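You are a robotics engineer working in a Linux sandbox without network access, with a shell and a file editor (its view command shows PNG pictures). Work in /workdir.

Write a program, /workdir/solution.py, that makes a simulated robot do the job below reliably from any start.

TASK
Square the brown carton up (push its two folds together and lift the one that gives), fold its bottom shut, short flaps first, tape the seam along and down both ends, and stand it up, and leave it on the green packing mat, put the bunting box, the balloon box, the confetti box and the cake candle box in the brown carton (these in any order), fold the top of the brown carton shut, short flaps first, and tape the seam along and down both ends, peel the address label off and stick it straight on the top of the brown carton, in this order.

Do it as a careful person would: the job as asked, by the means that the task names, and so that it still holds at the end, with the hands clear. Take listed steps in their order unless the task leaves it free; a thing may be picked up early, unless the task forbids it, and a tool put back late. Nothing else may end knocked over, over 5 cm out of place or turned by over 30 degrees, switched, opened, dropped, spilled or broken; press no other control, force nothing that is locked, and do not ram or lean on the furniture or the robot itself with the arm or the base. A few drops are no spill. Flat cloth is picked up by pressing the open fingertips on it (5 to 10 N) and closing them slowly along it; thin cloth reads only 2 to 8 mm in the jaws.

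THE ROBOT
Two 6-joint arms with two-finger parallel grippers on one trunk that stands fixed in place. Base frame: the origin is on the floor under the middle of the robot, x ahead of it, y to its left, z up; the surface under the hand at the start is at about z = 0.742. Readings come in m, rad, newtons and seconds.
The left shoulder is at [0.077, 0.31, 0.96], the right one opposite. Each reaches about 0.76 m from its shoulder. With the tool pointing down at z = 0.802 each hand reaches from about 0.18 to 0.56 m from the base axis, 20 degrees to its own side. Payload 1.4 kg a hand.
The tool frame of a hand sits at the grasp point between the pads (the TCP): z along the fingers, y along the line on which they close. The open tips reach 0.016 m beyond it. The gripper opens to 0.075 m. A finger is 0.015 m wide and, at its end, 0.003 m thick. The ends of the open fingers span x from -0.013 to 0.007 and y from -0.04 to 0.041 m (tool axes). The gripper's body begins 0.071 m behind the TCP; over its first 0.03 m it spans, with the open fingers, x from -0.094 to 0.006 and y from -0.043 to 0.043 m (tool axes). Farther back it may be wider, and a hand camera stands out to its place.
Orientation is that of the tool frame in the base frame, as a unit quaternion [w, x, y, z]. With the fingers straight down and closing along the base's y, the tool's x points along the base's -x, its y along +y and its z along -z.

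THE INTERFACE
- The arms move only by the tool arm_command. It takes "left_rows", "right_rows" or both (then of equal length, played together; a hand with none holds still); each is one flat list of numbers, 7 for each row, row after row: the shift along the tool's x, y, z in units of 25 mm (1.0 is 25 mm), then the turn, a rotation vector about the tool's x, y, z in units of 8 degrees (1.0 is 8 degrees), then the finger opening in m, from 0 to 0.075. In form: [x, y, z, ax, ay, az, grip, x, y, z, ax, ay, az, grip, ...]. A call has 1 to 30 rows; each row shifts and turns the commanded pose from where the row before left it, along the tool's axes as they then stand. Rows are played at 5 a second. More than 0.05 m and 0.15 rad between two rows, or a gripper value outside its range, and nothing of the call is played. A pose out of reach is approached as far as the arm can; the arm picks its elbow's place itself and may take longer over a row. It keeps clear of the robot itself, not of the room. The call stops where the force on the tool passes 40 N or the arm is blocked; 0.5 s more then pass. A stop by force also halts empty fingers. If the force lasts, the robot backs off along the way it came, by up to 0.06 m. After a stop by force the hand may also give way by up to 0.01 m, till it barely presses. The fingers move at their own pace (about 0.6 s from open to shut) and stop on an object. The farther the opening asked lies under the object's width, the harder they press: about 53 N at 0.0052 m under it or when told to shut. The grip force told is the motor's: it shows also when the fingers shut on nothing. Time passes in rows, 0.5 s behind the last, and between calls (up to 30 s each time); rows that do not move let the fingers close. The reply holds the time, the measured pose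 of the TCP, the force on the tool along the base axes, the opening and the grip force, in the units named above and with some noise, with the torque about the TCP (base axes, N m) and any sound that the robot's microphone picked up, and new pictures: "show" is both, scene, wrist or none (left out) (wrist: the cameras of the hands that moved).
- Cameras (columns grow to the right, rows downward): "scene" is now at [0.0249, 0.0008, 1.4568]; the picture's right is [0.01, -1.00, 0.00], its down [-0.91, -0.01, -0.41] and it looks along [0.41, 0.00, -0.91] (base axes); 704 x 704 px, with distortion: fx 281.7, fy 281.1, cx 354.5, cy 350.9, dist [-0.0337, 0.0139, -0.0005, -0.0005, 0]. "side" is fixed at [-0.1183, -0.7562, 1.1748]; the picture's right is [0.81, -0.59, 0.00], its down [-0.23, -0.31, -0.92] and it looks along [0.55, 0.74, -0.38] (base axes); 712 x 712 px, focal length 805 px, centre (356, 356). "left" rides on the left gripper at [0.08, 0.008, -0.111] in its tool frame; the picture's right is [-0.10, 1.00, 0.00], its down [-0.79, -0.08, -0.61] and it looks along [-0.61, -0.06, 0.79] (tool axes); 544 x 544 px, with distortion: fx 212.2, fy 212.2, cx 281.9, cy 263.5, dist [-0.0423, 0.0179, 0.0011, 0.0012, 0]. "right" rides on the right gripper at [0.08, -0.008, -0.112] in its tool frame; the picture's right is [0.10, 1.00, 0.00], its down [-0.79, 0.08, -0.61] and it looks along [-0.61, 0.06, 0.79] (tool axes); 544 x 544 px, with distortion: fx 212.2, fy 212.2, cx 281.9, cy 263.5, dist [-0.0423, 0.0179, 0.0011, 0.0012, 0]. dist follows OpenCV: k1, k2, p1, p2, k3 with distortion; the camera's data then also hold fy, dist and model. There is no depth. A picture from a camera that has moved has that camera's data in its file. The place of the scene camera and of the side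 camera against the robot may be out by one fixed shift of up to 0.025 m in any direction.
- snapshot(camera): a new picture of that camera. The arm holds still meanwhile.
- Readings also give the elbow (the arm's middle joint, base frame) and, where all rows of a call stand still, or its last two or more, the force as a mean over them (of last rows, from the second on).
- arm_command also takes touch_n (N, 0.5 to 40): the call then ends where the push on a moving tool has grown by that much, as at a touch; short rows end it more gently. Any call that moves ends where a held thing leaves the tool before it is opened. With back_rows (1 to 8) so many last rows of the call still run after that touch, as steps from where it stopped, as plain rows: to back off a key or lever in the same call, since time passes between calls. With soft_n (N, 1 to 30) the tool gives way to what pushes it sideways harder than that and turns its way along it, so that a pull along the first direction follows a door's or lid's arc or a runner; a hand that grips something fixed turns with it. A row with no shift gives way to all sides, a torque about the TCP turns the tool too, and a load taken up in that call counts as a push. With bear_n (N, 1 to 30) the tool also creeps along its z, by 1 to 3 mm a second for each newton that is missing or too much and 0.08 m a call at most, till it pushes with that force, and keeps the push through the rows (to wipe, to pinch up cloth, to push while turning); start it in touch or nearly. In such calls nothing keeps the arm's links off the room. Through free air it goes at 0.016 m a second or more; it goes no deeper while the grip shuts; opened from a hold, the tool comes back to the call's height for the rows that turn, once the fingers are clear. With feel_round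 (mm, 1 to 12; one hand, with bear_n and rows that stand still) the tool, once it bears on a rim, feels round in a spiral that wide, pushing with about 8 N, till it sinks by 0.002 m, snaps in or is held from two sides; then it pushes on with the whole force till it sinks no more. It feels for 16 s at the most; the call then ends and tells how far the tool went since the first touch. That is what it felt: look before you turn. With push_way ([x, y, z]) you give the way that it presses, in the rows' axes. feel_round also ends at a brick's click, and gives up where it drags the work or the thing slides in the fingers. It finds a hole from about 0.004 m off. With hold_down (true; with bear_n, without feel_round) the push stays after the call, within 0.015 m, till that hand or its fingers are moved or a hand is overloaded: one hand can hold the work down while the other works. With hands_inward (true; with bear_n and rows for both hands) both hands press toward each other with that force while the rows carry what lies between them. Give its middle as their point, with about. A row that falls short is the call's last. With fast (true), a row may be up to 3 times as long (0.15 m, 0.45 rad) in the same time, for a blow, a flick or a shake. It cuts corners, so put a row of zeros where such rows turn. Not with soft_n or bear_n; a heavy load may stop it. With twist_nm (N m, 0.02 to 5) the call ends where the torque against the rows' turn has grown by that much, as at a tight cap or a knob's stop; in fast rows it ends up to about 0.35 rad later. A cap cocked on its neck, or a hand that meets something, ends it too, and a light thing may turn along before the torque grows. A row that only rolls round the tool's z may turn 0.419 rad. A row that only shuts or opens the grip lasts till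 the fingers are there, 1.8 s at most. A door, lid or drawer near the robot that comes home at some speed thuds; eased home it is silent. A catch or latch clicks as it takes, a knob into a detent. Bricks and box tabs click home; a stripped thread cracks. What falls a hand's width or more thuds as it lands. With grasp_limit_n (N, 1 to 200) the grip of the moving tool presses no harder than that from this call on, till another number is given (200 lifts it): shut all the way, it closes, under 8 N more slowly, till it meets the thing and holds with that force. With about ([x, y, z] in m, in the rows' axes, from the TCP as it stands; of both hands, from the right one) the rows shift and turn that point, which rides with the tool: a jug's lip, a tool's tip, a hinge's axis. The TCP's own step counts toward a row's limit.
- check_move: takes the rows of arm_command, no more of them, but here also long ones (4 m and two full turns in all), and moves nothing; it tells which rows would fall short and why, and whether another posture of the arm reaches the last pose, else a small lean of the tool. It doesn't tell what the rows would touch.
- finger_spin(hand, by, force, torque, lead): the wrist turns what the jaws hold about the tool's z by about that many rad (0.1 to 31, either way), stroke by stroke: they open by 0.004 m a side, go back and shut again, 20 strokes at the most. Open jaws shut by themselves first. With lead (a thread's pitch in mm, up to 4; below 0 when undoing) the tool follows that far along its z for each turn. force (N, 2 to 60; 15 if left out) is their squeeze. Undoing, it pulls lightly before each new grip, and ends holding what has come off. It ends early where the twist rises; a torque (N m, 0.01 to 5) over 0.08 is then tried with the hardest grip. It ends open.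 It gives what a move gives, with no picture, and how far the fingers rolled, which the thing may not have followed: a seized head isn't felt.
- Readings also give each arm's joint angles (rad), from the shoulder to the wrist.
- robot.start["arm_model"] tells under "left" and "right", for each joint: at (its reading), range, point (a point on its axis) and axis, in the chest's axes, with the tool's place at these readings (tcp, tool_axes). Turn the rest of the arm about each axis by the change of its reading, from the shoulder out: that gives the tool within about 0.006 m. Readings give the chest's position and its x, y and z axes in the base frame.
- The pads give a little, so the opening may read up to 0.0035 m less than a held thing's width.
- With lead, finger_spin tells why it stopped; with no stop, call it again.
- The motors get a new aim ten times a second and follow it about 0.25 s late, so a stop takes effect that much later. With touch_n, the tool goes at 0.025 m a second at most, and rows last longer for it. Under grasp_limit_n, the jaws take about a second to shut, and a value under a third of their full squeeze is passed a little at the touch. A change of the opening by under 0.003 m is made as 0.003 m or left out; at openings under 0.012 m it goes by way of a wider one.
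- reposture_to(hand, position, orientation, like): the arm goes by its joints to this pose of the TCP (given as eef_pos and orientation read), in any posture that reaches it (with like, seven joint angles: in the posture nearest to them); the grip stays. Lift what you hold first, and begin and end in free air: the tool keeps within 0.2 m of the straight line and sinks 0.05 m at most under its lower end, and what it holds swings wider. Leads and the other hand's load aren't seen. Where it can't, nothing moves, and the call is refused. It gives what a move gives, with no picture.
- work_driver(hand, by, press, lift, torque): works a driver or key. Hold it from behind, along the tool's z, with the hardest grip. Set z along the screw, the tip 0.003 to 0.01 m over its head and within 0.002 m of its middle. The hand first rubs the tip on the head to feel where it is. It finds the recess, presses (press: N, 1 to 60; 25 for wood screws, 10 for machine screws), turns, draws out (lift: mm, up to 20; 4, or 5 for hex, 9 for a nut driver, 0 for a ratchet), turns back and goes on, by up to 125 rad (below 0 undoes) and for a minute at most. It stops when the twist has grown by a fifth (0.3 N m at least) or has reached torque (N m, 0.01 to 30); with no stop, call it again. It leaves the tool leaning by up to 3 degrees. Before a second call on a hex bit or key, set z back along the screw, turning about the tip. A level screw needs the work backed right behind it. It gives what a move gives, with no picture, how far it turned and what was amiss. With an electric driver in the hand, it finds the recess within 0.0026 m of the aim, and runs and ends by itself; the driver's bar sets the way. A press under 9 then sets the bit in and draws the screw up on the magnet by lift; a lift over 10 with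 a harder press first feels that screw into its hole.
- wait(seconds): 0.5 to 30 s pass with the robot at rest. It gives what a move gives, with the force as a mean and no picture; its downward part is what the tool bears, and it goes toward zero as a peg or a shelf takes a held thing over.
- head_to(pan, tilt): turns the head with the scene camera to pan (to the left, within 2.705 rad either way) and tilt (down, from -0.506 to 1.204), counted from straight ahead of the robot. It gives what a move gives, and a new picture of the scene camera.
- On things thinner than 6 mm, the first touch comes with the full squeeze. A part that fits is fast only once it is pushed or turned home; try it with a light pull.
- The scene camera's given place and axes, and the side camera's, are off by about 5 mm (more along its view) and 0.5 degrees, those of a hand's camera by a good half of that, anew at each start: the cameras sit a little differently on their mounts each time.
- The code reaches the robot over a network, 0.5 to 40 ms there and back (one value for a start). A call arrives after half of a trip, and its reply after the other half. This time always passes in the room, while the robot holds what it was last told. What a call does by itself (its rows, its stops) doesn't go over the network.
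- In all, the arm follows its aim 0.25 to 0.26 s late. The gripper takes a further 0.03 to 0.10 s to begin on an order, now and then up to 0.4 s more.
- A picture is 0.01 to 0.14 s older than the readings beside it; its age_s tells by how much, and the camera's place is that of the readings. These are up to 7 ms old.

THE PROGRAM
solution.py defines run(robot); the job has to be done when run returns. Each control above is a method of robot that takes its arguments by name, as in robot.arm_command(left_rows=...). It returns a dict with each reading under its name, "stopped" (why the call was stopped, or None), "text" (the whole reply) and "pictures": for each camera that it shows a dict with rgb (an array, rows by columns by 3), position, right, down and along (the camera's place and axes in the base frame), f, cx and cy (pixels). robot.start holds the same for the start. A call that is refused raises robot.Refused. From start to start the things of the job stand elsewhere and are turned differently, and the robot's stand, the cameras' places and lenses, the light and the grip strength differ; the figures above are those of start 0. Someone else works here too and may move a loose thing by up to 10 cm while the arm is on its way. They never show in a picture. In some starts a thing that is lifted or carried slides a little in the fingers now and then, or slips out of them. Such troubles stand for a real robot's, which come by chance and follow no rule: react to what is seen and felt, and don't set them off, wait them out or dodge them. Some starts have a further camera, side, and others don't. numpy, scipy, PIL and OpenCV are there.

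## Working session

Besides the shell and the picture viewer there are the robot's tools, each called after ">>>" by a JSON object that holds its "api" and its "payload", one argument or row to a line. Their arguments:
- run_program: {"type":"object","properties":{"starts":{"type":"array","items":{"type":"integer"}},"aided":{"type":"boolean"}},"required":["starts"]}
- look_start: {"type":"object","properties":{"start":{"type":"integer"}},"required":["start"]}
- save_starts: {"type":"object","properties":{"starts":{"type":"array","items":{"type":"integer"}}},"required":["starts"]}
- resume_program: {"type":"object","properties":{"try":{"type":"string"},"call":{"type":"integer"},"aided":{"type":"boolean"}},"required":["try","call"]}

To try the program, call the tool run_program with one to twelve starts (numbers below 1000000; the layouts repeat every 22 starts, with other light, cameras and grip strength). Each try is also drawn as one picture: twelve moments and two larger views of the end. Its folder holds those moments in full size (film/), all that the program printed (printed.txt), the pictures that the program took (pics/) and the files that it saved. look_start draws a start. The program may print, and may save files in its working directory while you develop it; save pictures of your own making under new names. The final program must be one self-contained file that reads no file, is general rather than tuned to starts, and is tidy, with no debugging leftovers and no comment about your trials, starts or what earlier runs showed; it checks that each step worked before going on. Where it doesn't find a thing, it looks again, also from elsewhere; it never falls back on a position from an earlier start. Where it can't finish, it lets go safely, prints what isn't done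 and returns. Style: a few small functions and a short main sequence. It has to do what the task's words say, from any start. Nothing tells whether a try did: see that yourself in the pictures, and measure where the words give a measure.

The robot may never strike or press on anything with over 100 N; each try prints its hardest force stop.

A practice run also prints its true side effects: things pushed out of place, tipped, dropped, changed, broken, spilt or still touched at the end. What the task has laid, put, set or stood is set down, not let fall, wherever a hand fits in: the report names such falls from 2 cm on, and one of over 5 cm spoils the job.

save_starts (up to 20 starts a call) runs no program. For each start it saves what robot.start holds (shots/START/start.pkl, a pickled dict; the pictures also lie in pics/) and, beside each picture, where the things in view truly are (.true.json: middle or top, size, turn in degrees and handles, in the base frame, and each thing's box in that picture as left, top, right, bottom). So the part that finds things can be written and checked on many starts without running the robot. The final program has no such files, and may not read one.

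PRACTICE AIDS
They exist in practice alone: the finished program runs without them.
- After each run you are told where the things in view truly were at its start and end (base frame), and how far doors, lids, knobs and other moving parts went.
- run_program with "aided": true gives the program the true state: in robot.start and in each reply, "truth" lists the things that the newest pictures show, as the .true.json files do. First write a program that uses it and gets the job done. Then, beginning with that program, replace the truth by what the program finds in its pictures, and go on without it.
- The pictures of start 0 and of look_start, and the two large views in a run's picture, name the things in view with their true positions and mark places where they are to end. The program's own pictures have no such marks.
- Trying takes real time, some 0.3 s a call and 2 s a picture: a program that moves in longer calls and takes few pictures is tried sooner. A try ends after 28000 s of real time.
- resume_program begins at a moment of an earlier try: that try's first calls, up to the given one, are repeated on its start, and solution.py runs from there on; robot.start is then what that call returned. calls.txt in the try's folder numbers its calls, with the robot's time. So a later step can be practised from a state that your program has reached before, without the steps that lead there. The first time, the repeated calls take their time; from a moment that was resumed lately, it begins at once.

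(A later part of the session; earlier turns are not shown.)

```bash
cd /workdir; cat src/j_gun.py src/k_boxes.py src/l_label.py
```

```text
# ---------------------------------------------------------------- the tape gun

ROLLER, ROLLER_RADIUS, HANDLE, GUN_WEIGHT = V(0.1415, -0.0505, 0), 0.012, V(-0.045, -0.0175, -0.004), 3.9
GUN_CENTRE, AIMS = V(0.02, -0.005, 0), (0.003, 0.01, -0.005)
GUN = np.array([(f, -0.0175, 0, 0.019) for f in (-0.138, -0.11, -0.08, -0.05, -0.02)]
               + [(0.04 + 0.03 * np.cos(a), 0.008 + 0.03 * np.sin(a), 0, 0.029) for a in np.arange(8) * np.pi / 4]
               + [(f, l, z, 0.014) for f, l in ((0.1415, -0.0505), (0.115, -0.03)) for z in (-0.014, 0.014)])


def lying_gun(handle, yaw):
    R = rot(yaw * Z)
    return Gun(handle - R @ HANDLE, R)


def take_gun(rig, blocks, facing, then=()):
    """Grip the lying gun's handle from above, the fingers' slope toward its nose (0) or its end (180), fit to lay it then so."""
    hand, gun = rig.right, rig.things["gun"]

    def ways():
        for opening, pitch in product((0.05, 0.036), (90, 80, 70, 60, 50) if facing == 0 else (90,)):
            R = lean(facing, pitch)
            poses = [(g.p + g.R @ (HANDLE - 0.025 * X * (facing == 0)), g.R @ R, opening) for g in (gun, *then)]
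            yield [raised(poses[0], 0.06), *poses]

    path = choose(hand, ways(), [thing for thing in rig.things.values() if thing is not gun] + blocks, enough=0.015)[1:]
    reach_for(rig, hand, "gun", path[0], blocks)
    rig.move({hand: path[:1]}, speed=0.08, rest=1)
    if abs(rig.grip(hand, 0.0, grasp_limit_n=200) - 0.022) > 0.004:
        raise Failed("the fingers missed the gun's handle")
    p, R = V(*path[0][0][:2], hand.pose[0][2]), path[0][1]
    del rig.things["gun"]
    hand.hold(np.column_stack([(gun.p + GUN[:, :3] @ gun.R.T - p) @ R, GUN[:, 3]]), GUN_WEIGHT, (gun.p + gun.R @ GUN_CENTRE - p) @ R, path[0])
    return path, ((p - gun.p) @ gun.R, gun.R.T @ R)


def red_in_hand(rig):
    return View(Camera(rig.call("snapshot", camera="right")["pictures"]["right"])).coloured("red")


def check_seat(rig, seat):
    """Make sure that the hand's camera still sees the gun's red parts where it saw them first."""
    now = red_in_hand(rig)
    say('   seat %.3f' % ((now & seat).sum() / max(1, (now | seat).sum())), seat.sum(), now.sum())  # DEV
    if (now & seat).sum() < 0.8 * (now | seat).sum():
        raise Failed("the gun has slid in the fingers")


def move_gun(rig, carton, goal):
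    """Lay the gun like goal."""
    gun, hand, blocks = rig.things["gun"], rig.right, carton.blocks()
    start, end = gun.p + gun.R @ HANDLE, goal.p + goal.R @ HANDLE
    first, last = bearing(gun.R[:, 0]), bearing(goal.R[:, 0])
    path, _ = take_gun(rig, blocks, 0, [lying_gun(start + (end - start) * t, first + (last - first) * t) for t in np.linspace(0, 1, 7)[1:]])
    rig.move({hand: [raised(pose, 0.06)[:2] for pose in path]}, speed=0.08, turn=0.5)
    set_down(rig, hand, path[-1], blocks)
    rig.things["gun"] = goal
    return carton


def gun_pose(grip, roller, s, rise, force=0 * Z):
    """The hand's pose that has the roller at a point and pressing with a force, and the handle leading along s and raised by rise degrees."""
    nose, left = -s * np.cos(rise * DEG) - Z * np.sin(rise * DEG), Z * np.cos(rise * DEG) - s * np.sin(rise * DEG)
    G = np.column_stack([nose, left, cross(nose, left)])
    p = roller + G @ (grip[0] - ROLLER)
    return p, G @ grip[1], 0.0, np.r_[force, cross(roller - p, force)]


def roller_of(hand):
    return hand.body(hand.pose)[-4:-2, :3].mean(0)


def tape(rig, carton, aside, depth=0.055):
    """Roll one strip up the right wall, along the seam and down the left wall, aimed so far aside.

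    The left hand starts on the two long flaps. The strip counts as whole if it was heard to unwind on each stretch,
    didn't snap on the way, and the roller went down the last wall."""
    left, right = rig.hands
    s, away, blocks, things = carton.seam, cross(carton.seam, Z), carton.blocks(), list(rig.things.values())
    top, end, r, sounds = carton.top + aside * away, LONG / 2 + BOARD, ROLLER_RADIUS, []
    gun, facing = rig.things["gun"], left.pose[1]

    def hold(along, force, height=0.004):
        return pushing(tips(carton.top + along * s + height * Z, facing, 0.034), -force * Z)

    def roll(along, height, rise, onward=0.0, down=0.0):
        return gun_pose(grip, top + along * s + height * Z, s, rise, onward * s - down * Z)

    def stretch(*legs, reached=-np.inf):
        for leg in legs:
            rig.move(leg, speed=0.04)
            right.trim = right.trim - 0.8 * away * ((roller_of(right) - top) @ away)
        sounds.append(set(rig.heard))
        rig.heard.clear()
        if (roller_of(right) - top) @ s < reached - 0.018:
            raise Failed("the roller is stuck")

    def last_wall(rise):
        return [roll(end - 0.012, r, rise, 0, 6), roll(end, r, rise, 0, 4.5), roll(end + 0.011, 0.007, rise, 0, 1.5),
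                roll(end + r + 0.002, -0.008, rise), *[roll(end + r, -down, rise, -5.5) for down in (0.015, 0.035, depth + 0.005)]]

    rig.move({left: [hold(0.08, 9), hold(0, 9), hold(0, 20)]}, speed=0.06)
    lying, grip = take_gun(rig, blocks, 180)
    seat = red_in_hand(rig)
    rig.move({right: [raised(lying[0], 0.1)[:2]]}, speed=0.1)
    ready = roll(-end - 0.04, -depth, 90)
    rig.travel(right, ready[:3], blocks)
    rig.settle({right: ready}, within=0.002)
    gun_log(rig, carton, aside)  # DEV
    check_seat(rig, seat)
    rig.move({right: [roll(-end - r, -depth, 95), roll(-end - r, -depth, 95, 5.5)]}, speed=0.04, rest=2)
    wall = roller_of(right)
    rig.heard.clear()
    rig.move({right: [roll(-end - r, 0, 90, 5.5), roll(-end - 0.008, 0.01, 88, 3)]}, speed=0.04)
    for height in (0.001, 0.004, 0.007, 0.01):
        rig.move({right: [roll(-end - 0.004, r + height, 86, 1.5), roll(0.016 - end, r + height, 83, 1)]}, speed=0.04)
        if (roller_of(right) - wall) @ s > 0.011:
            break
    else:
        raise Failed("the roller doesn't get over the edge")
    rig.heard.discard("snap")
    stretch({right: [roll(0.016 - end, r, 83, 1, 3.5), roll(0.026 - end, r, 80, 0.8, 5.5)]}, reached=0.026 - end)
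    stretch({right: [roll(-0.065, r, 75, 0, 7)]}, {right: [roll(-0.035, r, 70, 0, 7)], left: [hold(0.055, 9)]},
            {right: [roll(0, r, 70, 0, 7)], left: [hold(0.095, 9)]}, reached=-0.005)
    gun_log(rig, carton, aside)  # DEV
    rig.move({left: [hold(0.1, 0, 0.01), hold(0.2, 0)]}, speed=0.1)
    rig.travel(left, overhead(left), blocks)
    finish = choose(right, [last_wall(rise) for rise in (22, 27, 32)], things, enough=0.02)
    stretch({right: [roll(0.03, r, 55, 0, 6.5)]}, {right: [roll(0.062, r, 40, 0, 6.5)]}, {right: finish[:1]}, reached=end - 0.012)
    gun_log(rig, carton, aside)  # DEV
    release = hold_down(rig, carton, [along * s - 0.055 * away for along in (0, -0.03)], finish + [right.command(pose) for pose in finish])
    stretch({right: finish[1:-2]})
    stretch({right: finish[-2:-1]})
    rig.move({right: finish[-1:]}, speed=0.04)
    rig.whole_strip = ("snap" not in set.union(*sounds) and all("rip" in heard for heard in sounds[:3] + [sounds[4] | rig.heard])
                       and (top - roller_of(right))[2] > depth - 0.015)
    say('   strip', rig.whole_strip, sounds, rig.heard, 'last z %.0f' % ((roller_of(right) - top)[2] * 1000))  # DEV
    rig.move({right: [roll(end + r + 0.02, -depth, 27)]}, speed=0.04)
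    rig.move({left: release}, speed=0.1)
    rig.travel(left, overhead(left), blocks)
    rig.move({right: [roll(end + 0.045, -depth - 0.005, 52), roll(end + 0.05, 0.07, 55), roll(0, 0.07, 65)]}, speed=0.1)
    set_down(rig, right, lying[0], blocks)
    rig.things["gun"] = gun
    return carton


# ---------------------------------------------------------------- the boxes

def box_grip(box, pitch, along, opening, roll=0):
    """The pose that has the box between the pads, along so far from its middle, the fingers pointing down toward its x."""
    height = max(box.half[2] - 0.008, 0.019 - box.half[2] + 0.4 * opening * abs(np.sin(roll * DEG)))
    return box.p + box.R @ V(along, 0, height), box.R @ rot(roll * DEG * X) @ lean(0, pitch), opening


def both_ways(box):
    return box, Block(box.p, box.R @ rot(np.pi * Z), box.half)


def filling(box):
    """Balls of no size all over the box."""
    return np.column_stack([box.points(np.array(list(product((-1, -0.5, 0, 0.5, 1), (-1, 0, 1), (-1, 1))))), np.zeros(30)])


def take_box(rig, hand, name, pose, blocks):
    """Grip the box in this pose and lift it."""
    reach_for(rig, hand, name, pose, blocks)
    rig.move({hand: [pose]}, speed=0.08, rest=1)
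    rig.grip(hand, 0.0, grasp_limit_n=12)
    check_grip(hand, name)
    corners = rig.things.pop(name).points(np.array(list(product((-1, 0, 1), (-1, 1), (-1, 1)))))
    hand.hold(np.column_stack([(corners - pose[0]) @ pose[1], np.zeros(len(corners))]), 0.4, source=pose)
    rig.move({hand: [raised(pose, 0.06)[:2]]}, speed=0.1)
    check_grip(hand, name)


def check_grip(hand, name):
    if abs(hand.opening + 0.001 - BOXES[name][1]) > 0.005:
        raise Failed(f"the {name} isn't in the fingers")


def easy_to_take(hand, box, around):
    """Whether the slanting grip with which a box is laid in the carton has room here."""
    return any(margin(hand, [pick, raised(pick, 0.06)], around, floor=0.006) > 0.006
               for pick in [box_grip(side, 50, 0.015, OPEN) for side in both_ways(box)])


def lies_well(rig, hand, name, box, reserved):
    """Whether a box that lies so is out of the reserved blocks, and easy to take."""
    others = [thing for key, thing in rig.things.items() if key != name]
    return min(block.clearance(filling(box)) for block in reserved) > 0.004 and easy_to_take(hand, box, others + reserved[1:])


def set_aside(rig, carton, hand, name, reserved):
    """Move the box to the nearest spot where it lies well."""
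    box, blocks = rig.things[name], carton.blocks()
    others = [thing for key, thing in rig.things.items() if key != name]

    def free(there):
        P, roomy = filling(there)[:, :3] - rig.mat, Block(there.p, there.R, there.half + (0.008, 0.008, 0))
        return (P[:, 0].min() > -0.185 and abs(P[:, 1]).max() < 0.625
                and min(block.clearance(filling(there)) for block in others + blocks) > 0.035 and lies_well(rig, hand, name, roomy, reserved))

    spots = [Block(V(x, hand.s * y, box.p[2]), rot(yaw * DEG * Z), box.half)
             for x in rig.mat[0] + np.arange(-0.15, 0.2, 0.02) for y in np.arange(0.25, 0.71, 0.025) for yaw in (0, 90, 45, -45)]
    spots.sort(key=lambda there: np.linalg.norm(there.p - box.p) - 0.5 * abs(there.p[1]))
    picks = [(pitch, box_grip(start, pitch, 0, OPEN, roll))
             for roll in (0, 12, -12, 22, -22) for pitch in (85, 65, 45) for start in both_ways(box)]
    picks = [(pitch, pick) for pitch, pick in picks if margin(hand, [raised(pick, 0.06), pick], others + blocks) > 0.004][:3]
    ways = ([pick, *[raised(box_grip(end, pitch, 0, OPEN), height) for height in (0.06, 0.002)]]
            for there in filter(free, spots) for pitch, pick in picks for end in both_ways(there))
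    pick, _, place = choose(hand, ways, others + blocks, enough=0.004)
    take_box(rig, hand, name, pick, blocks)
    set_down(rig, hand, place, blocks)
    return carton


def stowing(hand, carton, box, row):
    """Ways to lay a box flat in the carton's half that is farther from the hand, in the far row (1) or the near one (-1)."""
    onward, away = -hand.s * carton.seam, cross(carton.seam, Z)
    middle = carton.middle + onward * (LONG / 2 - 0.009 - box.half[0]) - (TALL / 2 - 1.5 * BOARD - box.half[2]) * Z
    places = ((0.038, 15), (0.034, 12), (0.03, 8)) if row > 0 else ((0.027, 6), (0.023, 0))
    for (across, tilt), pitch, grip in product(places, (50, 45, 55, 40), (0.064, 0.056, 0.072)):
        there = Block(middle + row * across * away + box.half[1] * np.sin(tilt * DEG) * Z,
                      rot(row * tilt * DEG * -carton.seam) @ rot(bearing(onward) * Z), box.half)
        along = min(grip - (middle - carton.middle) @ onward, box.half[0] - 0.012)
        pose = box_grip(there, pitch, along, 2 * box.half[1] + 0.006)
        yield there, (pitch, along), [(pose[0] + height * Z - row * away * inward, *pose[1:])
                                      for height, inward in ((0.195, across), (0.14, across), (0.09, 0.7 * across), (0.045, 0.005), (0, 0))]


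def stow(rig, carton, hand, name, row):
    """Put one box in the carton; on its way down to the near row, it shoves its neighbour to the far wall."""
    box, blocks = rig.things[name], carton.blocks()
    around = [thing for key, thing in rig.things.items() if key != name] + blocks
    inside = blocks + [Block(carton.spot(*block.p), carton.R @ block.R, block.half) for block in rig.stowed.values()]
    offers = []
    for there, grip, path in stowing(hand, carton, box, row):
        room = margin(hand, path, inside, floor=-0.005)
        for side in both_ways(box):
            pick = box_grip(side, *grip, OPEN)
            offers.append((min(room + 0.005, margin(hand, [pick, raised(pick, 0.06)], around)), pick, there, path))
    room, pick, there, path = max(offers, key=lambda offer: offer[0])
    say('   stow', name, '%.3f' % room, why(hand, path, inside), '|', why(hand, [pick, raised(pick, 0.06)], around))  # DEV
    if room < -0.003:
        raise Failed(f"there is no room to put the {name} in")
    take_box(rig, hand, name, pick, blocks)
    rig.travel(hand, (*path[0][:2], 0.0), blocks)
    rig.settle({hand: path[0][:2]}, within=0.002)
    confirm(rig, carton)
    down, away = [pose[:2] for pose in path[1:]], cross(carton.seam, Z)
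    if row < 0:
        low = raised(down[-1], 2 * list(rig.stowed.values())[-1].half[2] - 0.008)
        down[-1:-1] = [low, (low[0] + away * ((carton.middle - there.p) @ away - 0.004), low[1]), low]
    rig.move({hand: down[:2]}, speed=0.08)
    for nearer in (0, 0.006, 0.011):
        rig.move({hand: [(p - nearer * away, R) for p, R in down[2:]]}, speed=0.08, rest=1)
        check_grip(hand, name)
        if hand.pose[0][2] < down[-1][0][2] + 0.01:
            break
    else:
        raise Failed(f"the {name} doesn't go down")
    hand.hold()
    rig.stowed[name] = Block((V(*there.p[:2], MAT_TOP + 2 * BOARD + box.half[2]) + 0.008 * (row > 0) * away - carton.p) @ carton.R,
                             carton.R.T @ rot(bearing(carton.seam) * Z), box.half - 0.004 * Y)
    rig.grip(hand, path[-1][2])
    rig.move({hand: path[-2::-1]}, speed=0.1)
    return carton


# ---------------------------------------------------------------- the label

TAB, FREE = 0.013, 0.078
LABEL_BALLS = np.array([(x, y, 0.1, 0.01) for x in (-0.03, 0.03) for y in (-0.04, 0.04)])


def laying(carton, pitch, camera):
    """The path that brings the pinched label down along the seam, its free end first, and then draws the fingers out."""
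    s = carton.seam
    R, end = lean(bearing(-s) / DEG, pitch, camera), label_spot(carton).p - s * LABEL[0] / 2
    way = [tips(end + FREE * (s * np.cos(a) + Z * np.sin(a)) - R[:, 2] * (LABEL[0] - TAB - FREE), R)
           for a in np.linspace(pitch + 30, 0, 7) * DEG]
    return [raised(way[0], 0.03), *way, (way[-1][0] + 0.03 * s, R, 0.012), (way[-1][0] + 0.045 * s + 0.03 * Z, R, 0.012)]


def peeling(label, pitch, camera):
    """The path that pinches the end of the label that stands out from the feeder, and draws the label up and off."""
    onward = label.R[:, 0]
    tab = label.p - onward * (LABEL[0] / 2 - TAB)
    pinch = tips(tab, lean(bearing(onward) / DEG, pitch, camera), 0.03)
    step = onward * (1 - np.cos((pitch + 10) * DEG)) + Z * np.sin((pitch + 10) * DEG)
    return [backed(pinch, 0.04), pinch, tips(tab + 0.1 * step, pinch[1]), tips(tab + 0.1 * step + 0.08 * Z, pinch[1])]


def peel(rig, label, path, blocks):
    hand = rig.left
    rig.travel(hand, path[0], [*blocks, label])
    rig.settle({hand: path[0]})
    rig.move({hand: path[1:2]}, speed=0.05, rest=1)
    rig.grip(hand, 0.0, grasp_limit_n=200)
    rig.move({hand: path[2:]}, speed=0.05, rest=1)
    tell(rig, 'peeled')  # DEV
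    hand.hold(LABEL_BALLS)


def stick(rig, carton, lay):
    """Lay the held label down along the path, let go of it under the other hand's fingers, and rub it down."""
    left, right = rig.hands
    s, blocks, middle = carton.seam, carton.blocks(), label_spot(carton).p

    def rub(along, opening, force=5, height=0.003):
        return pushing(tips(middle + along * s + height * Z, R, opening), -force * Z)

    def wipe(start, end, opening):
        return [rub(start, opening, 0, 0.013), rub(start, opening, 0), rub(start, opening), rub(end, opening), rub(end, opening, 0, 0.013)]

    rig.travel(left, lay[0], blocks)
    rig.settle({left: lay[0]})
    left.hold()
    rig.move({left: lay[1:-2]}, speed=0.04, rest=1)
    tell(rig, 'laid')  # DEV
    R = choose(right, [[tips(middle + along * s + 0.003 * Z, lean(bearing(s) / DEG - turn, pitch), 0.05) for along in (-0.015, -0.053, 0.053)]
                       for turn in (0, 20) for pitch in (50, 60, 40)], list(rig.things.values()), [*bodies(left, lay[-3:-1]), left.body(parked(left))],
               enough=0.012)[0][1]
    rig.travel(right, rub(-0.015, 0.05, 0, 0.03)[:3], blocks)
    rig.move({right: wipe(-0.015, -0.053, 0.05) + [rub(-0.015, 0.05, 0, 0.013), rub(-0.015, 0.05, 0), rub(-0.015, 0.05)]}, speed=0.05, rest=1)
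    rig.grip(left, 0.012)
    rig.move({left: lay[-2:]}, speed=0.04)
    tell(rig, 'away')  # DEV
    wipes = [rub(-0.015, 0.05, 0, 0.013), *wipe(0.053, -0.053, 0.05), *wipe(0.053, -0.053, 0.016), rub(-0.053, 0.016, 0, 0.04)]
    release = hold_down(rig, carton, [along * s + 0.04 * cross(s, Z) for along in (0.09, 0.08)], wipes)
    rig.move({right: wipes}, speed=0.05)
    rig.move({left: release}, speed=0.1)
    return carton


def put_label(rig, carton, label):
    hand, things, ways = rig.left, list(rig.things.values()), []
    around = [thing for name, thing in rig.things.items() if name != "feeder"] + carton.blocks()
    for camera in (-90, 90):
        with contextlib.suppress(Failed):
            take = choose(hand, [peeling(label, pitch, camera) for pitch in (30, 22, 15, 8)], around, enough=0.015)
            lay = choose(hand, [laying(carton, pitch, camera) for pitch in (25, 30, 20, 16)], things, enough=0.015)
            ways.append((min(margin(hand, take, around), margin(hand, lay, things), 0.015) - 0.01 * take[0][1][2, 2], take, lay))
    if not ways:
        raise Failed("the label can't be reached")
    _, take, lay = max(ways, key=lambda way: way[0])
    say('   label', '%.3f' % _, np.arcsin([-take[0][1][2, 2], -lay[0][1][2, 2]]) / DEG, take[0][1][:, 0], why(hand, take, around), '|', why(hand, lay, things))  # DEV
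    peel(rig, label, take, carton.blocks())
    return stick(rig, carton, lay)
```

```bash
cd /workdir; cat src/m_job.py src/z_dev.py e41.py
```

```text
# ---------------------------------------------------------------- the job
# Each stage looks at the carton as last seen, does the one step that is due and returns the carton as it should then be.
# When nothing is left to do, it returns None.

def gun_rest(rig):
    """Where the gun lies between its uses, so that the right hand can take it for taping."""
    return lying_gun(V(np.clip(rig.mat[0] - 0.025, 0.47, 0.53), min(-0.38, rig.mat[1] - 0.33), TABLE_TOP + 0.025), -85 * DEG)


def gun_at(rig, goal, within, turn):
    gun = thing(rig, "gun")
    return np.linalg.norm(gun.p - goal.p) < within and abs(wrap(bearing(gun.R[:, 0]) - bearing(goal.R[:, 0]))) < turn


def thing(rig, name):
    views = other_views(rig)
    while name not in rig.things:
        view = next(views, None)
        if view is None:
            raise Failed(f"the {name} doesn't show")
        follow_things(rig, view)
    return rig.things[name]


def hand_for(rig, name):
    return rig.left if thing(rig, name).p[1] > rig.mat[1] else rig.right


def make_room(rig, carton):
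    """Move the boxes out of the way of the carton and the gun."""
    low, high = min(rig.mat[1] - 0.31, -0.26), max(rig.mat[1] + 0.25, 0.24)
    reserved = [Block(V(0.5, (low + high) / 2, TABLE_TOP), np.eye(3), V(0.4, (high - low) / 2, 0.04)), gun_rest(rig)]
    if rig.troubled:
        gun = thing(rig, "gun")
        reserved.append(Block(gun.p + gun.R @ (HANDLE - 0.025 * X), gun.R, V(0.045, 0.032, 0.03)))
    for name in sorted(set(BOXES) - set(rig.stowed), key=lambda name: -abs(thing(rig, name).p[1])):
        if not lies_well(rig, hand_for(rig, name), name, rig.things[name], reserved):
            return set_aside(rig, carton, hand_for(rig, name), name, reserved)
    return None


def square_up(rig, carton):
    if carton.skew > 68 * DEG:
        return None
    if carton.flaps["back", BOTTOM] > (-26 if rig.troubled and carton.skew < 20 * DEG else -15) * DEG:
        return raise_flap(rig, carton)
    y, angle = (0.075, 88 * DEG) if carton.skew < 23 * DEG else (-0.02, 143 * DEG)
    goal = carton.but(p=V(np.clip(rig.mat[0] - 0.04, 0.48, 0.52), rig.mat[1] + y, carton.p[2]), R=LYING)
    if carton.like(goal, 0.012, 4 * DEG):
        return fold_walls(rig, carton, angle)
    turn = rotvec(LYING @ carton.R.T)
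    return shift(rig, carton, goal if np.linalg.norm(turn) < 55 * DEG else goal.placed(goal.middle, rot(turn / 2) @ carton.R))


def closing_place(rig, carton, end):
    """The carton standing with this end up, where both hands and the gun reach all round it."""
    if end == BOTTOM:
        x = np.clip(rig.mat[0] - 0.11, 0.465, 0.475)
        middle = V(x, -0.055 - (x - 0.465), MAT_TOP + TALL / 2 + FLAP)
    else:
        x = np.clip(rig.mat[0] - 0.052, 0.46, 0.495)
        middle = V(x, np.clip(rig.mat[1] - 0.092, -0.05, 0.008 - 1.3 * max(x - 0.47, 0)), MAT_TOP + (TALL + BOARD) / 2)
    R = standing(105 * DEG, BOTTOM) if end == BOTTOM else rot(15 * DEG * Z) @ rot(np.pi * Y) @ standing(90 * DEG, BOTTOM)
    return carton.but(skew=90 * DEG).placed(middle, R).but(skew=carton.skew)


def splayed(carton):
    return max(carton.flaps[name, carton.upper] for name in (carton.near, carton.far)) < -4 * DEG


def seal(rig, carton, end):
    """Shut the long flaps and run one more strip over them."""
    carton = fold_long(rig, carton)
    park(rig, rig.right, carton)
    rig.strips[end], rig.whole_strip = rig.strips[end] + 1, False
    return tape(rig, see(rig, carton, carton), AIMS[(rig.strips[end] - 1) % len(AIMS)])


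def close(rig, carton, end):
    """Fold this end shut, short flaps first, and tape it."""
    if carton.shut(end) and (rig.whole_strip or rig.strips[end] >= len(AIMS)) and shows_tape(head_view(rig), carton):
        return None
    if rig.troubled and (moved := make_room(rig, carton)):
        return moved
    if not gun_at(rig, gun_rest(rig), 0.02, 8 * DEG):
        return move_gun(rig, carton, gun_rest(rig))
    goal = closing_place(rig, carton, end)
    if abs(carton.R[2, 1]) < 0.5:
        return upend(rig, carton, goal)
    if carton.shut(end):
        if not carton.like(goal, 0.018):
            return carry(rig, carton, goal)
        return seal(rig, carton.folded(carton.near, 45 * DEG).folded(carton.far, 45 * DEG), end)
    if rig.troubled and carton.flaps[carton.facing(carton.seam), end] < 15 * DEG and not splayed(carton):
        return spread(rig, carton)
    if not carton.like(goal, 0.007 if rig.troubled else 0.018):
        return slide(rig, carton, goal)
    for name, least, fold in ((carton.facing(-carton.seam), 50, fold_right), (carton.facing(carton.seam), 50, fold_left), (carton.near, 25, tuck)):
        if carton.flaps[name, end] < least * DEG:
            return fold(rig, carton)
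    return seal(rig, carton, end)


def loading_place(rig, carton):
    return carton.placed(V(np.clip(rig.mat[0] - 0.07, 0.445, 0.472), 0, MAT_TOP + (TALL + BOARD) / 2), rot(np.pi * Y) @ standing(90 * DEG, BOTTOM))


def stand_up(rig, carton):
    if carton.R[2, 1] > 0.5:
        return None
    if carton.R[2, 1] > -0.5:
        return upend(rig, carton, loading_place(rig, carton))
    middle = V(*closing_place(rig, carton, BOTTOM).middle[:2] + (0.042, 0.03), MAT_TOP + WIDE / 2 + BOARD)
    return lay_over(rig, carton, carton.placed(middle, rot(np.pi / 2 * Y) @ standing(90 * DEG, BOTTOM)))


def fill(rig, carton):
    """Each hand lays its two boxes in the carton's other half, the first in the far row."""
    waiting = [name for name in BOXES if name not in rig.stowed]
    if not waiting:
        return None
    if not carton.like(loading_place(rig, carton), 0.007 if rig.troubled else 0.015, 5 * DEG):
        return slide(rig, carton, loading_place(rig, carton))
    if not rig.stowed and not splayed(carton):
        return spread(rig, carton)
    hand = hand_for(rig, waiting[0])
    if rig.troubled and (moved := make_room(rig, carton)):
        return moved
    return stow(rig, carton, hand, waiting[0], 1 if len(waiting) % 2 == 0 else -1)


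def label(rig, carton):
    if not carton.like(closing_place(rig, carton, TOP), 0.02, 8 * DEG):
        return carry(rig, carton, closing_place(rig, carton, TOP))
    view, waiting = head_view(rig), label_on(thing(rig, "feeder"))
    if shows_label(view, label_spot(carton)):
        return None
    if not shows_label(view, waiting):
        raise Failed("the label doesn't show")
    return put_label(rig, carton, waiting)


def put_gun_back(rig, carton):
    return None if gun_at(rig, rig.gun_home, 0.02, 10 * DEG) else move_gun(rig, carton, rig.gun_home)


STAGES = {"making room": (make_room, 12),
          "squaring the carton up": (square_up, 18),
          "closing and taping its bottom": (lambda rig, carton: close(rig, carton, BOTTOM), 26),
          "standing it up on the mat": (stand_up, 8),
          "putting the boxes in": (fill, 20),
          "closing and taping its top": (lambda rig, carton: close(rig, carton, TOP), 24),
          "sticking the label on": (label, 8),
          "putting the gun back": (put_gun_back, 6)}


def work(rig, stage, steps):
    """Do the stage step by step, looking after each what has come of it."""
    for _ in range(steps):
        step_log(rig, stage)  # DEV
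        before = rig.carton
        try:
            expected, rig.troubled = stage(rig, before), False
        except Failed as trouble:
            print(f"{trouble}: looking again")
            say('!! trouble', trouble, [f.name for f in traceback.extract_tb(trouble.__traceback__)][1:])  # DEV
            expected, rig.troubled = rig.carton, True
            withdraw(rig, expected)
        if expected is None:
            return
        for hand in rig.hands:
            park(rig, hand, expected)
        see(rig, expected, before)
    raise Failed("too many tries")


def run(robot):
    rig, undone = Rig(robot), list(STAGES)
    try:
        survey(rig)
        while undone:
            work(rig, *STAGES[undone[0]])
            del undone[0]
    except Failed as trouble:
        print(f"Stopped, because {trouble}. Not done: {'; '.join(undone)}.")
        if rig.carton:
            withdraw(rig, rig.carton)


# ================================================================ dev harness
import pickle, os, sys, json, traceback, time
np.set_printoptions(precision=3, suppress=True, linewidth=170)
LOG = open('log.txt', 'w'); DRY = False; HOOK = None
def say(*a):
    LOG.write(" ".join(map(str,a))+"\n"); LOG.flush()
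TRACE=open('trace.txt','w')
def trace(n,name,k,r):
    fs=[f.name for f in traceback.extract_stack()[:-2] if f.name not in ('g','call','play','move','work','experiment','run','<lambda>','<module>') and 'solution' in f.filename][-3:]
    out='%d %.0fs %s %s'%(n,r.get('clock',0),'/'.join(fs),name if name!='arm_command' else 'rows%d'%(len(k.get('left_rows') or k.get('right_rows'))//7))
    if name=='snapshot': out+=' '+k['camera']
    for h in ('left','right'):
        if h+'_rows' in k and 'RIG' in globals():
            hand=getattr(RIG,h); hand.read(r); p,R=hand.pose
            out+=' | %s tip %s f %s o %.4f'%(h[0].upper(),((p+R[:,2]*TIP)*1000).round().astype(int),hand.force.round().astype(int),hand.opening)
    if 'right_rows' in k and RIG.right.weight>1 and RIG.carton:
        c=RIG.carton; b=RIG.right.body(RIG.right.pose); d=b[-4:-2,:3].mean(0)-c.top; n=b[-17,:3]-b[-13,:3]
        out+=' roller s %.0f x %.0f z %.0f rise %.0f tq %.2f'%(d@c.seam*1000,d@cross(c.seam,Z)*1000,d[2]*1000,np.arctan2(n[2],n@c.seam)/DEG,RIG.right.torque@cross(c.seam,Z)); a=unit(b[-3,:3]-b[-4,:3]); a*=np.sign(a[0]); out+=' tilt %.1f yaw %.1f'%(np.arcsin(a[2])/DEG,np.arcsin(a@c.seam)/DEG)
    out+=' '+' '.join(l for l in r.get('text','').split('\n') if l.startswith('heard'))
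    TRACE.write(out+'\n'); TRACE.flush()
class Counted:
    def __init__(s, robot, n=0): s.r = robot; s.Refused = getattr(robot,'Refused',ValueError); s.n = n; s.start = robot.start; s.truth = {}; s.note(robot.start)
    def note(s, r):
        s.now = {t['name']: t for t in r.get('truth', [])}
        s.truth.update(s.now)
    def __getattr__(s, name):
        f = getattr(s.r, name)
        def g(**k):
            r = f(**k); s.n += 1; s.note(r)
            trace(s.n,name,k,r)
            if r.get('stopped'): say('   [%d] stop:' % s.n, str(r['stopped'])[:150])
            for line in r.get('text', '').split('\n'):
                if not line.startswith(('heard: rip','left_', 'right_', 'clock', 'chest', 'head', 'left joints', 'right joints', 'stopped in', 'stops so', 'taken')) and line: say('   [%d] text:' % s.n, line[:200])
            return r
        return g
class Packer(pickle.Pickler):
    def persistent_id(s,o):
        return (type(o).__name__,o.__dict__) if globals().get(type(o).__name__) is type(o) and hasattr(o,'__dict__') else None
class Unpacker(pickle.Unpickler):
    def persistent_load(s,k):
        o=globals()[k[0]].__new__(globals()[k[0]]); o.__dict__.update(k[1]); return o
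def checkpoint(rig, name, **state):
    robot, reply = rig.robot, rig.reply; rig.robot = rig.reply = None
    f=open(f'cp_{name}.pkl', 'wb'); Packer(f,4).dump(dict(n=robot.n, truth=robot.truth, rig={k: v for k, v in rig.__dict__.items() if k not in ('left', 'right', 'hands')}, hands=[h.__dict__ for h in rig.hands], state=state)); f.close()
    rig.robot, rig.reply = robot, reply; say('== cp', name, 'call', robot.n)
def restore(robot, path):
    d = Unpacker(open(path, 'rb')).load(); c = Counted(robot, d['n']); c.truth = {**d['truth'], **c.truth}
    rig = Rig.__new__(Rig); rig.things={}; rig.__dict__.update(d['rig']); rig.robot, rig.reply = c, robot.start
    rig.hands = [Hand.__new__(Hand) for _ in range(2)]
    for h, s in zip(rig.hands, d['hands']): h.trim=np.zeros(3); h.astray=False; h.hold(); h.__dict__.update(s)
    rig.left, rig.right = rig.hands
    globals()['RIG'] = rig
    return rig, d['state']
TELL=True
def tell(rig, tag='', cams=None, names=None, T=None):
    if cams is None and not TELL: return
    T = dict(T or {})
    if cams is None: cams=('side','scene') if rig.side else ('scene',)
    for c in cams:
        rig.call('snapshot', camera=c); T.update(rig.robot.now)
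    out = []
    for n, t in T.items():
        if 'now' in t: out.append(n[13:].replace(' flap', '').replace('bottom', 'B').replace('top', 'T') + '=%.0f' % t['now'])
        elif n in (names or ('brown carton',)): out.append('%s %s y%s t%s' % (n, t.get('centre'), t.get('yaw'), t.get('tilt')))
    out = [o.replace('brown carton','C').replace('front ','f').replace('back ','b').replace('left ','l').replace('right ','r') for o in out if not o.endswith(('=0','=-0')) and not o.startswith('back wall')]
    say('[%d]' % rig.robot.n, *([tag, 'L', rig.left.pose[0], rig.left.force.round(0), 'R', rig.right.pose[0], rig.right.force.round(0)] if tag else []), ' '.join(sorted(out)))
    return T
def run(robot):
    try: experiment(robot)
    except KeyboardInterrupt: say('enough')
    except Exception: say(traceback.format_exc()); _print('EXC')
def tip(p,Rm,g=0.0): return (p-Rm[:,2]*TIP,Rm,g)
def flat(T):
    c=T['brown carton']; C=V(*c['centre'][:2],0.742); a=c['yaw']*DEG; u=V(np.cos(a),np.sin(a),0); return C,u,np.cross(Z,u)
def stiff(rig,h):
    q0=joints_for(h.side,*h.aim)[0]; q1=joints_for(h.side,*h.reading)[0]; p,_,P,A=chain(h.side,q1); J=np.vstack([np.cross(A,p-P).T,A.T])
    say('     ',h.side,'dq',q1-q0,'tau',(J.T@np.r_[h.force,rig.reply[h.side+'_wrist_torque']]).round(2))
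def chk(h,pose,tag=''):
    b=balls(h.side,pose[:2],pose[2] if len(pose)>2 else 0); say('   chk',tag,h.side,'room %.2f plinth %.3f table %.3f'%(h.room(pose[:2]),PLINTH.clearance(b),TABLE.clearance(b[4:])))
def fresh(robot):
    rig=Rig(Counted(robot)); globals()['RIG']=rig; return rig
def low(p,Rm,g=0.075):
    "pose that puts the lower finger's tip at p"
    up=Rm[:,1]*np.sign(Rm[2,1]); return (p-Rm[:,2]*TIP+up*(g/2+0.0015),Rm,g)
def campose(at, target, up):
    "tool pose that puts the hand camera at `at`, with `target` in the free upper part of the picture; `up`: where tool x points"
    d=unit(target-at); R=frame(d,up)@rot(Y*12*DEG); return at-R@CAMERA,R
def merit(h,pose,blocks=()):
    b=balls(h.side,pose[:2],pose[2] if len(pose)>2 else 0)
    return min(h.room(pose[:2])*0.1,PLINTH.clearance(b),TABLE.clearance(b[4:]),*[k.clearance(b) for k in blocks])
def bestview(h,at,target,other=None,blocks=()):
    d=unit(target-at); e=unit(np.cross(d,V(0.3,0.2,1))); out=[]
    ob=balls(other.side,other.pose,other.opening) if other else None
    for a in np.arange(0,360,15)*DEG:
        for t in (-5,0,5):
            R=frame(d,rot(d*a)@e)@rot(Y*t*DEG); pose=(at-R@CAMERA,R,0.075); m=merit(h,pose,blocks)
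            if other:
                b=balls(h.side,pose[:2],0.075); m=min(m,(np.linalg.norm(b[:,None,:3]-ob[None,:,:3],axis=2)-b[:,None,3]-ob[None,:,3]).min())
            out.append((m,pose))
    m,pose=max(out,key=lambda o:o[0]); say('   view merit %.3f'%m,pose[0]); return pose if m>0.005 else None
def truth_blocks(T,gun=None):
    out=[]
    for n,t in T.items():
        if n.endswith(' box') or n in ('label feeder','red tape gun'): out.append(Block(t['centre'],rot(Z*t['yaw']*DEG),V(*t['size'])/2))
    if gun and 'red tape gun' not in T: out.append(Block(V(gun[0],gun[1],0.769),rot(Z*gun[2]*DEG),V(0.307,0.125,0.058)/2))
    return out
def angles(T): return {n[13:].replace(' flap','').replace('bottom','B').replace('top','T'):t['now'] for n,t in T.items() if 'now' in t}
def true_carton(rig,guess=None,cams=('side','scene'),tag='see',T=None):
    if DRY: return guess
    T=tell(rig,tag,cams,None,T); old=rig.robot.truth; c=guess.but() if guess else None
    if c is None:
        C,u,v=flat(old); c=Carton(C+BOARD*Z,np.column_stack([u,v,Z]))
    for n,t in T.items():
        w=n.split()
        if 'now' not in t: continue
        if w[3]=='wall': c.skew=(180-t['now'] if w[2]=='back' else t['now'])*DEG
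        else: c.flaps[w[2],1 if w[3]=='top' else -1]=t['now']*DEG
    def res(x):
        k=c.but(p=c.p+x[:3],R=rot(x[3:])@c.R); out=[]
        for n,t in T.items():
            w=n.split()
            if n=='brown carton': out+=[*(k.wall('front').p-t['centre'])]
            elif 'now' in t: out+=[*((k.wall(w[2]) if w[3]=='wall' else k.flap(w[2],1 if w[3]=='top' else -1)).p-t['centre'])]
        return np.r_[out,x*1e-4]
    f=least_squares(res,np.zeros(6)); x=f.x
    if abs(f.fun).max()>0.002: say('   true_carton misfit %.4f'%abs(f.fun).max())
    return c.but(p=c.p+x[:3],R=rot(x[3:])@c.R)
def flatten(c):
    "the same carton with its axes snapped to the level"
    k=np.argmax(abs(c.R[2])); n=c.R[:,k]*np.sign(c.R[2,k]); ax=np.cross(n,Z)
    return c.placed(c.middle,rot(ax)@c.R)
def why(hand,path,blocks,other=None):
    out=[]
    for n,pose in enumerate(path):
        q,r=joints_for(hand.side,*pose[:2]); m=np.minimum(q-LOW,HIGH-q); out.append((0.15*r if r>=0.03 else r-1,n,'reach' if r<m.min()-1e-9 else 'J%d'%(m.argmin()+1)))
        if r<0.03: continue
        b=hand.body(pose)
        for k,blk,bb,e in [('plinth',PLINTH,b,0),('table',TABLE,b[10:],0.004)]+[('blk%d'%i,x,b,0) for i,x in enumerate(blocks)]:
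            cl=[blk.clearance(x[None]) for x in bb]; out.append((min(cl)+e,n,'%s/ball%d'%(k,np.argmin(cl)+len(b)-len(bb))))
        if other is not None: out.append((apart(b,other[min(n,len(other)-1)]),n,'other'))
    seen=set(); res=[]
    for v,n,k in sorted(out):
        if k.split('/')[0] not in seen and len(res)<3 and v<0.03: seen.add(k.split('/')[0]); res.append('%s@%d %.3f'%(k,n,v))
    return ', '.join(res)

_play=Rig.play; CHUNK=0; GUNTRUTH=0
def play(rig,tracks,**o):
    n=max(len(t) for t in tracks.values())
    if not CHUNK or rig.right.weight<1 or rig.right not in tracks or rig.stage!='tape' or np.linalg.norm((rig.right.body(rig.right.pose)[-3,:3]-rig.carton.top)*(1,1,2))>0.21: return _play(rig,tracks,**o)
    for k in range(0,n,CHUNK):
        _play(rig,{h:t[k:k+CHUNK] for h,t in tracks.items() if t[k:k+CHUNK]},**o)
        if GUNTRUTH:
            rig.call('snapshot',camera='scene'); t=rig.robot.now.get('red tape gun')
            if t: TRACE.write('   true gun %s\n'%{k:v for k,v in t.items() if k not in ('name','box','size')})
Rig.play=play
_move=Rig.move; STEP=0
def move(rig,paths,**o):
    n=max(len(p) for p in paths.values())
    if not STEP or n<8 or DRY: return _move(rig,paths,**o)
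    for k in range(0,n,STEP):
        r=_move(rig,{h:p[k:k+STEP] for h,p in paths.items() if p[k:k+STEP]},**o); tell(rig,'step%d'%k)
        if r: return r
Rig.move=move
RESUME=[]; UNTIL=99; STEPS=999
#CFG
SEES=[]; WRIST=[]; _print=print
def print(*a): say('PRINT',*a)
def errs(a,b):
    k=loose_flaps(b)
    return 'd %s yaw %.1f skew %.1f flaps %s'%(((a.middle-b.middle)*1000).round().astype(int),rotvec(a.R@b.R.T)[2]/DEG,(a.skew-b.skew)/DEG,[round((a.flaps[f]-b.flaps[f])/DEG) for f in k])
def pack(shot): return {**shot,'rgb':cv2.imencode('.png',shot['rgb'])[1]}
def seen_log(rig,view,votes,guess,before,fit):
    shot=rig.reply['pictures']['scene']; T=dict(rig.robot.now); m=misfit(view,votes,fit)
    if not T:
        if rig.side: rig.call('snapshot',camera='side')
        say('[%d] fit'%rig.robot.n,fit.middle,'%.0f'%(bearing(fit.seam)/DEG),'skew %.0f'%(fit.skew/DEG),[round(fit.flaps[f]/DEG) for f in loose_flaps(fit)],'misfit %.3f'%m,'| guess',errs(guess,fit)); return
    true=flatten(true_carton(rig,fit,('side',) if rig.side else (),'',T)); true=true.but(p=true.p+rig.off)
    SEES.append(dict(stage=rig.stage,n=rig.robot.n,shot=pack(shot),err=rig.head_error,balls=np.vstack([h.body(h.pose) for h in rig.hands]),guess=vars(guess),true=vars(true),before=vars(before or guess),
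        drawings=rig.drawings,mat=rig.mat,things={k:(b.p,b.R,b.half) for k,b in rig.things.items()},T=T,off=rig.off))
    say('     guess',errs(guess,true),'| fit',errs(fit,true),'misfit %.3f'%m)
def wrist_log(rig,hand,name,share):
    t=rig.robot.truth.get('red tape gun' if name=='gun' else name); b=rig.things[name]
    say('   wrist',name,'%.2f'%share,t and name in rig.robot.now and ((b.p-rig.off-t['centre'])*1000).round())
def gun_log(rig,c,aside):
    if not rig.robot.truth: return
    rig.call('snapshot',camera='scene'); T=dict(rig.robot.now)
    if rig.side: rig.call('snapshot',camera='side'); T.update(rig.robot.now)
    t=T.get('red tape gun'); k=rig.robot.truth['brown carton']
    if not t: return
    aw=level(k['yaw']*DEG+np.pi/2)[:2]; aw*=np.sign(aw[0]); mid=V(*k['centre'][:2]); mid=mid+0.07675*aw*np.sign((c.middle[:2]-mid)@aw)
    a,b=(t['centre'][:2]-mid)@aw,(t['handles'][0][:2]-mid)@aw; x=(roller_of(rig.right)-c.top)@cross(c.seam,Z)
    say('   gun: aim %.0f read %.0f true centre %.0f handle %.0f roller~%.0f f %.0f'%(aside*1000,x*1000,a*1000,b*1000,(a+1.4*(a-b))*1000,rig.right.force[2]+4))
def step_log(rig,stage):
    global STEPS
    rig.count+=1; checkpoint(rig,'%02d'%rig.count,k=rig.k); STEPS-=1
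    if STEPS<0: raise KeyboardInterrupt
def spy(name):
    f=globals()[name]
    def g(rig,*a,**k):
        say('>',name,*[x for x in a if isinstance(x,str)]); rig.stage=name; return f(rig,*a,**k)
    globals()[name]=g
for n in 'set_aside raise_flap shift fold_walls move_gun upend slide spread fold_right fold_left tuck fold_long tape lay_over stow put_label'.split(): spy(n)
def experiment(robot):
    if RESUME and robot.start['clock']>0:
        def clock(path):
            d,f=os.path.split(path); n=Unpacker(open(path,'rb')).load()['n']; return [float(l.split()[1]) for l in open(d+'/calls.txt') if l.split()[0]==str(n)][0]
        path=min(RESUME,key=lambda p:abs(clock(p)-robot.start['clock'])); say('resume',path)
        rig,st=restore(robot,path)
        vars(rig).setdefault('heard',set()); vars(rig).setdefault('strips',{BOTTOM:0,TOP:0}); vars(rig).setdefault('whole_strip',True)
        if 'also_brown' in vars(rig): rig.drawings=on_board(head_view(rig).cam,cv2.erode(vars(rig).pop('also_brown').astype(np.uint8),np.ones((3,3)))>0,rig.things['board'])
        k0=st['k']; rig.count-=1
    else:
        rig=fresh(robot); rig.side='side' in robot.start['pictures']; survey(rig); k0=0; T=rig.robot.truth; rig.off=np.zeros(3); rig.count=-1
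        if T: rig.off=(rig.mat-T['green packing mat']['top'])*(1,1,0); say('frame off',rig.off,'side',rig.side)
    try:
        for rig.k,(what,(stage,n)) in list(enumerate(STAGES.items()))[k0:UNTIL]: work(rig,stage,n)
        say('DONE'); _print('DONE')
    finally: pickle.dump(SEES,open('sees.pkl','wb'))
```

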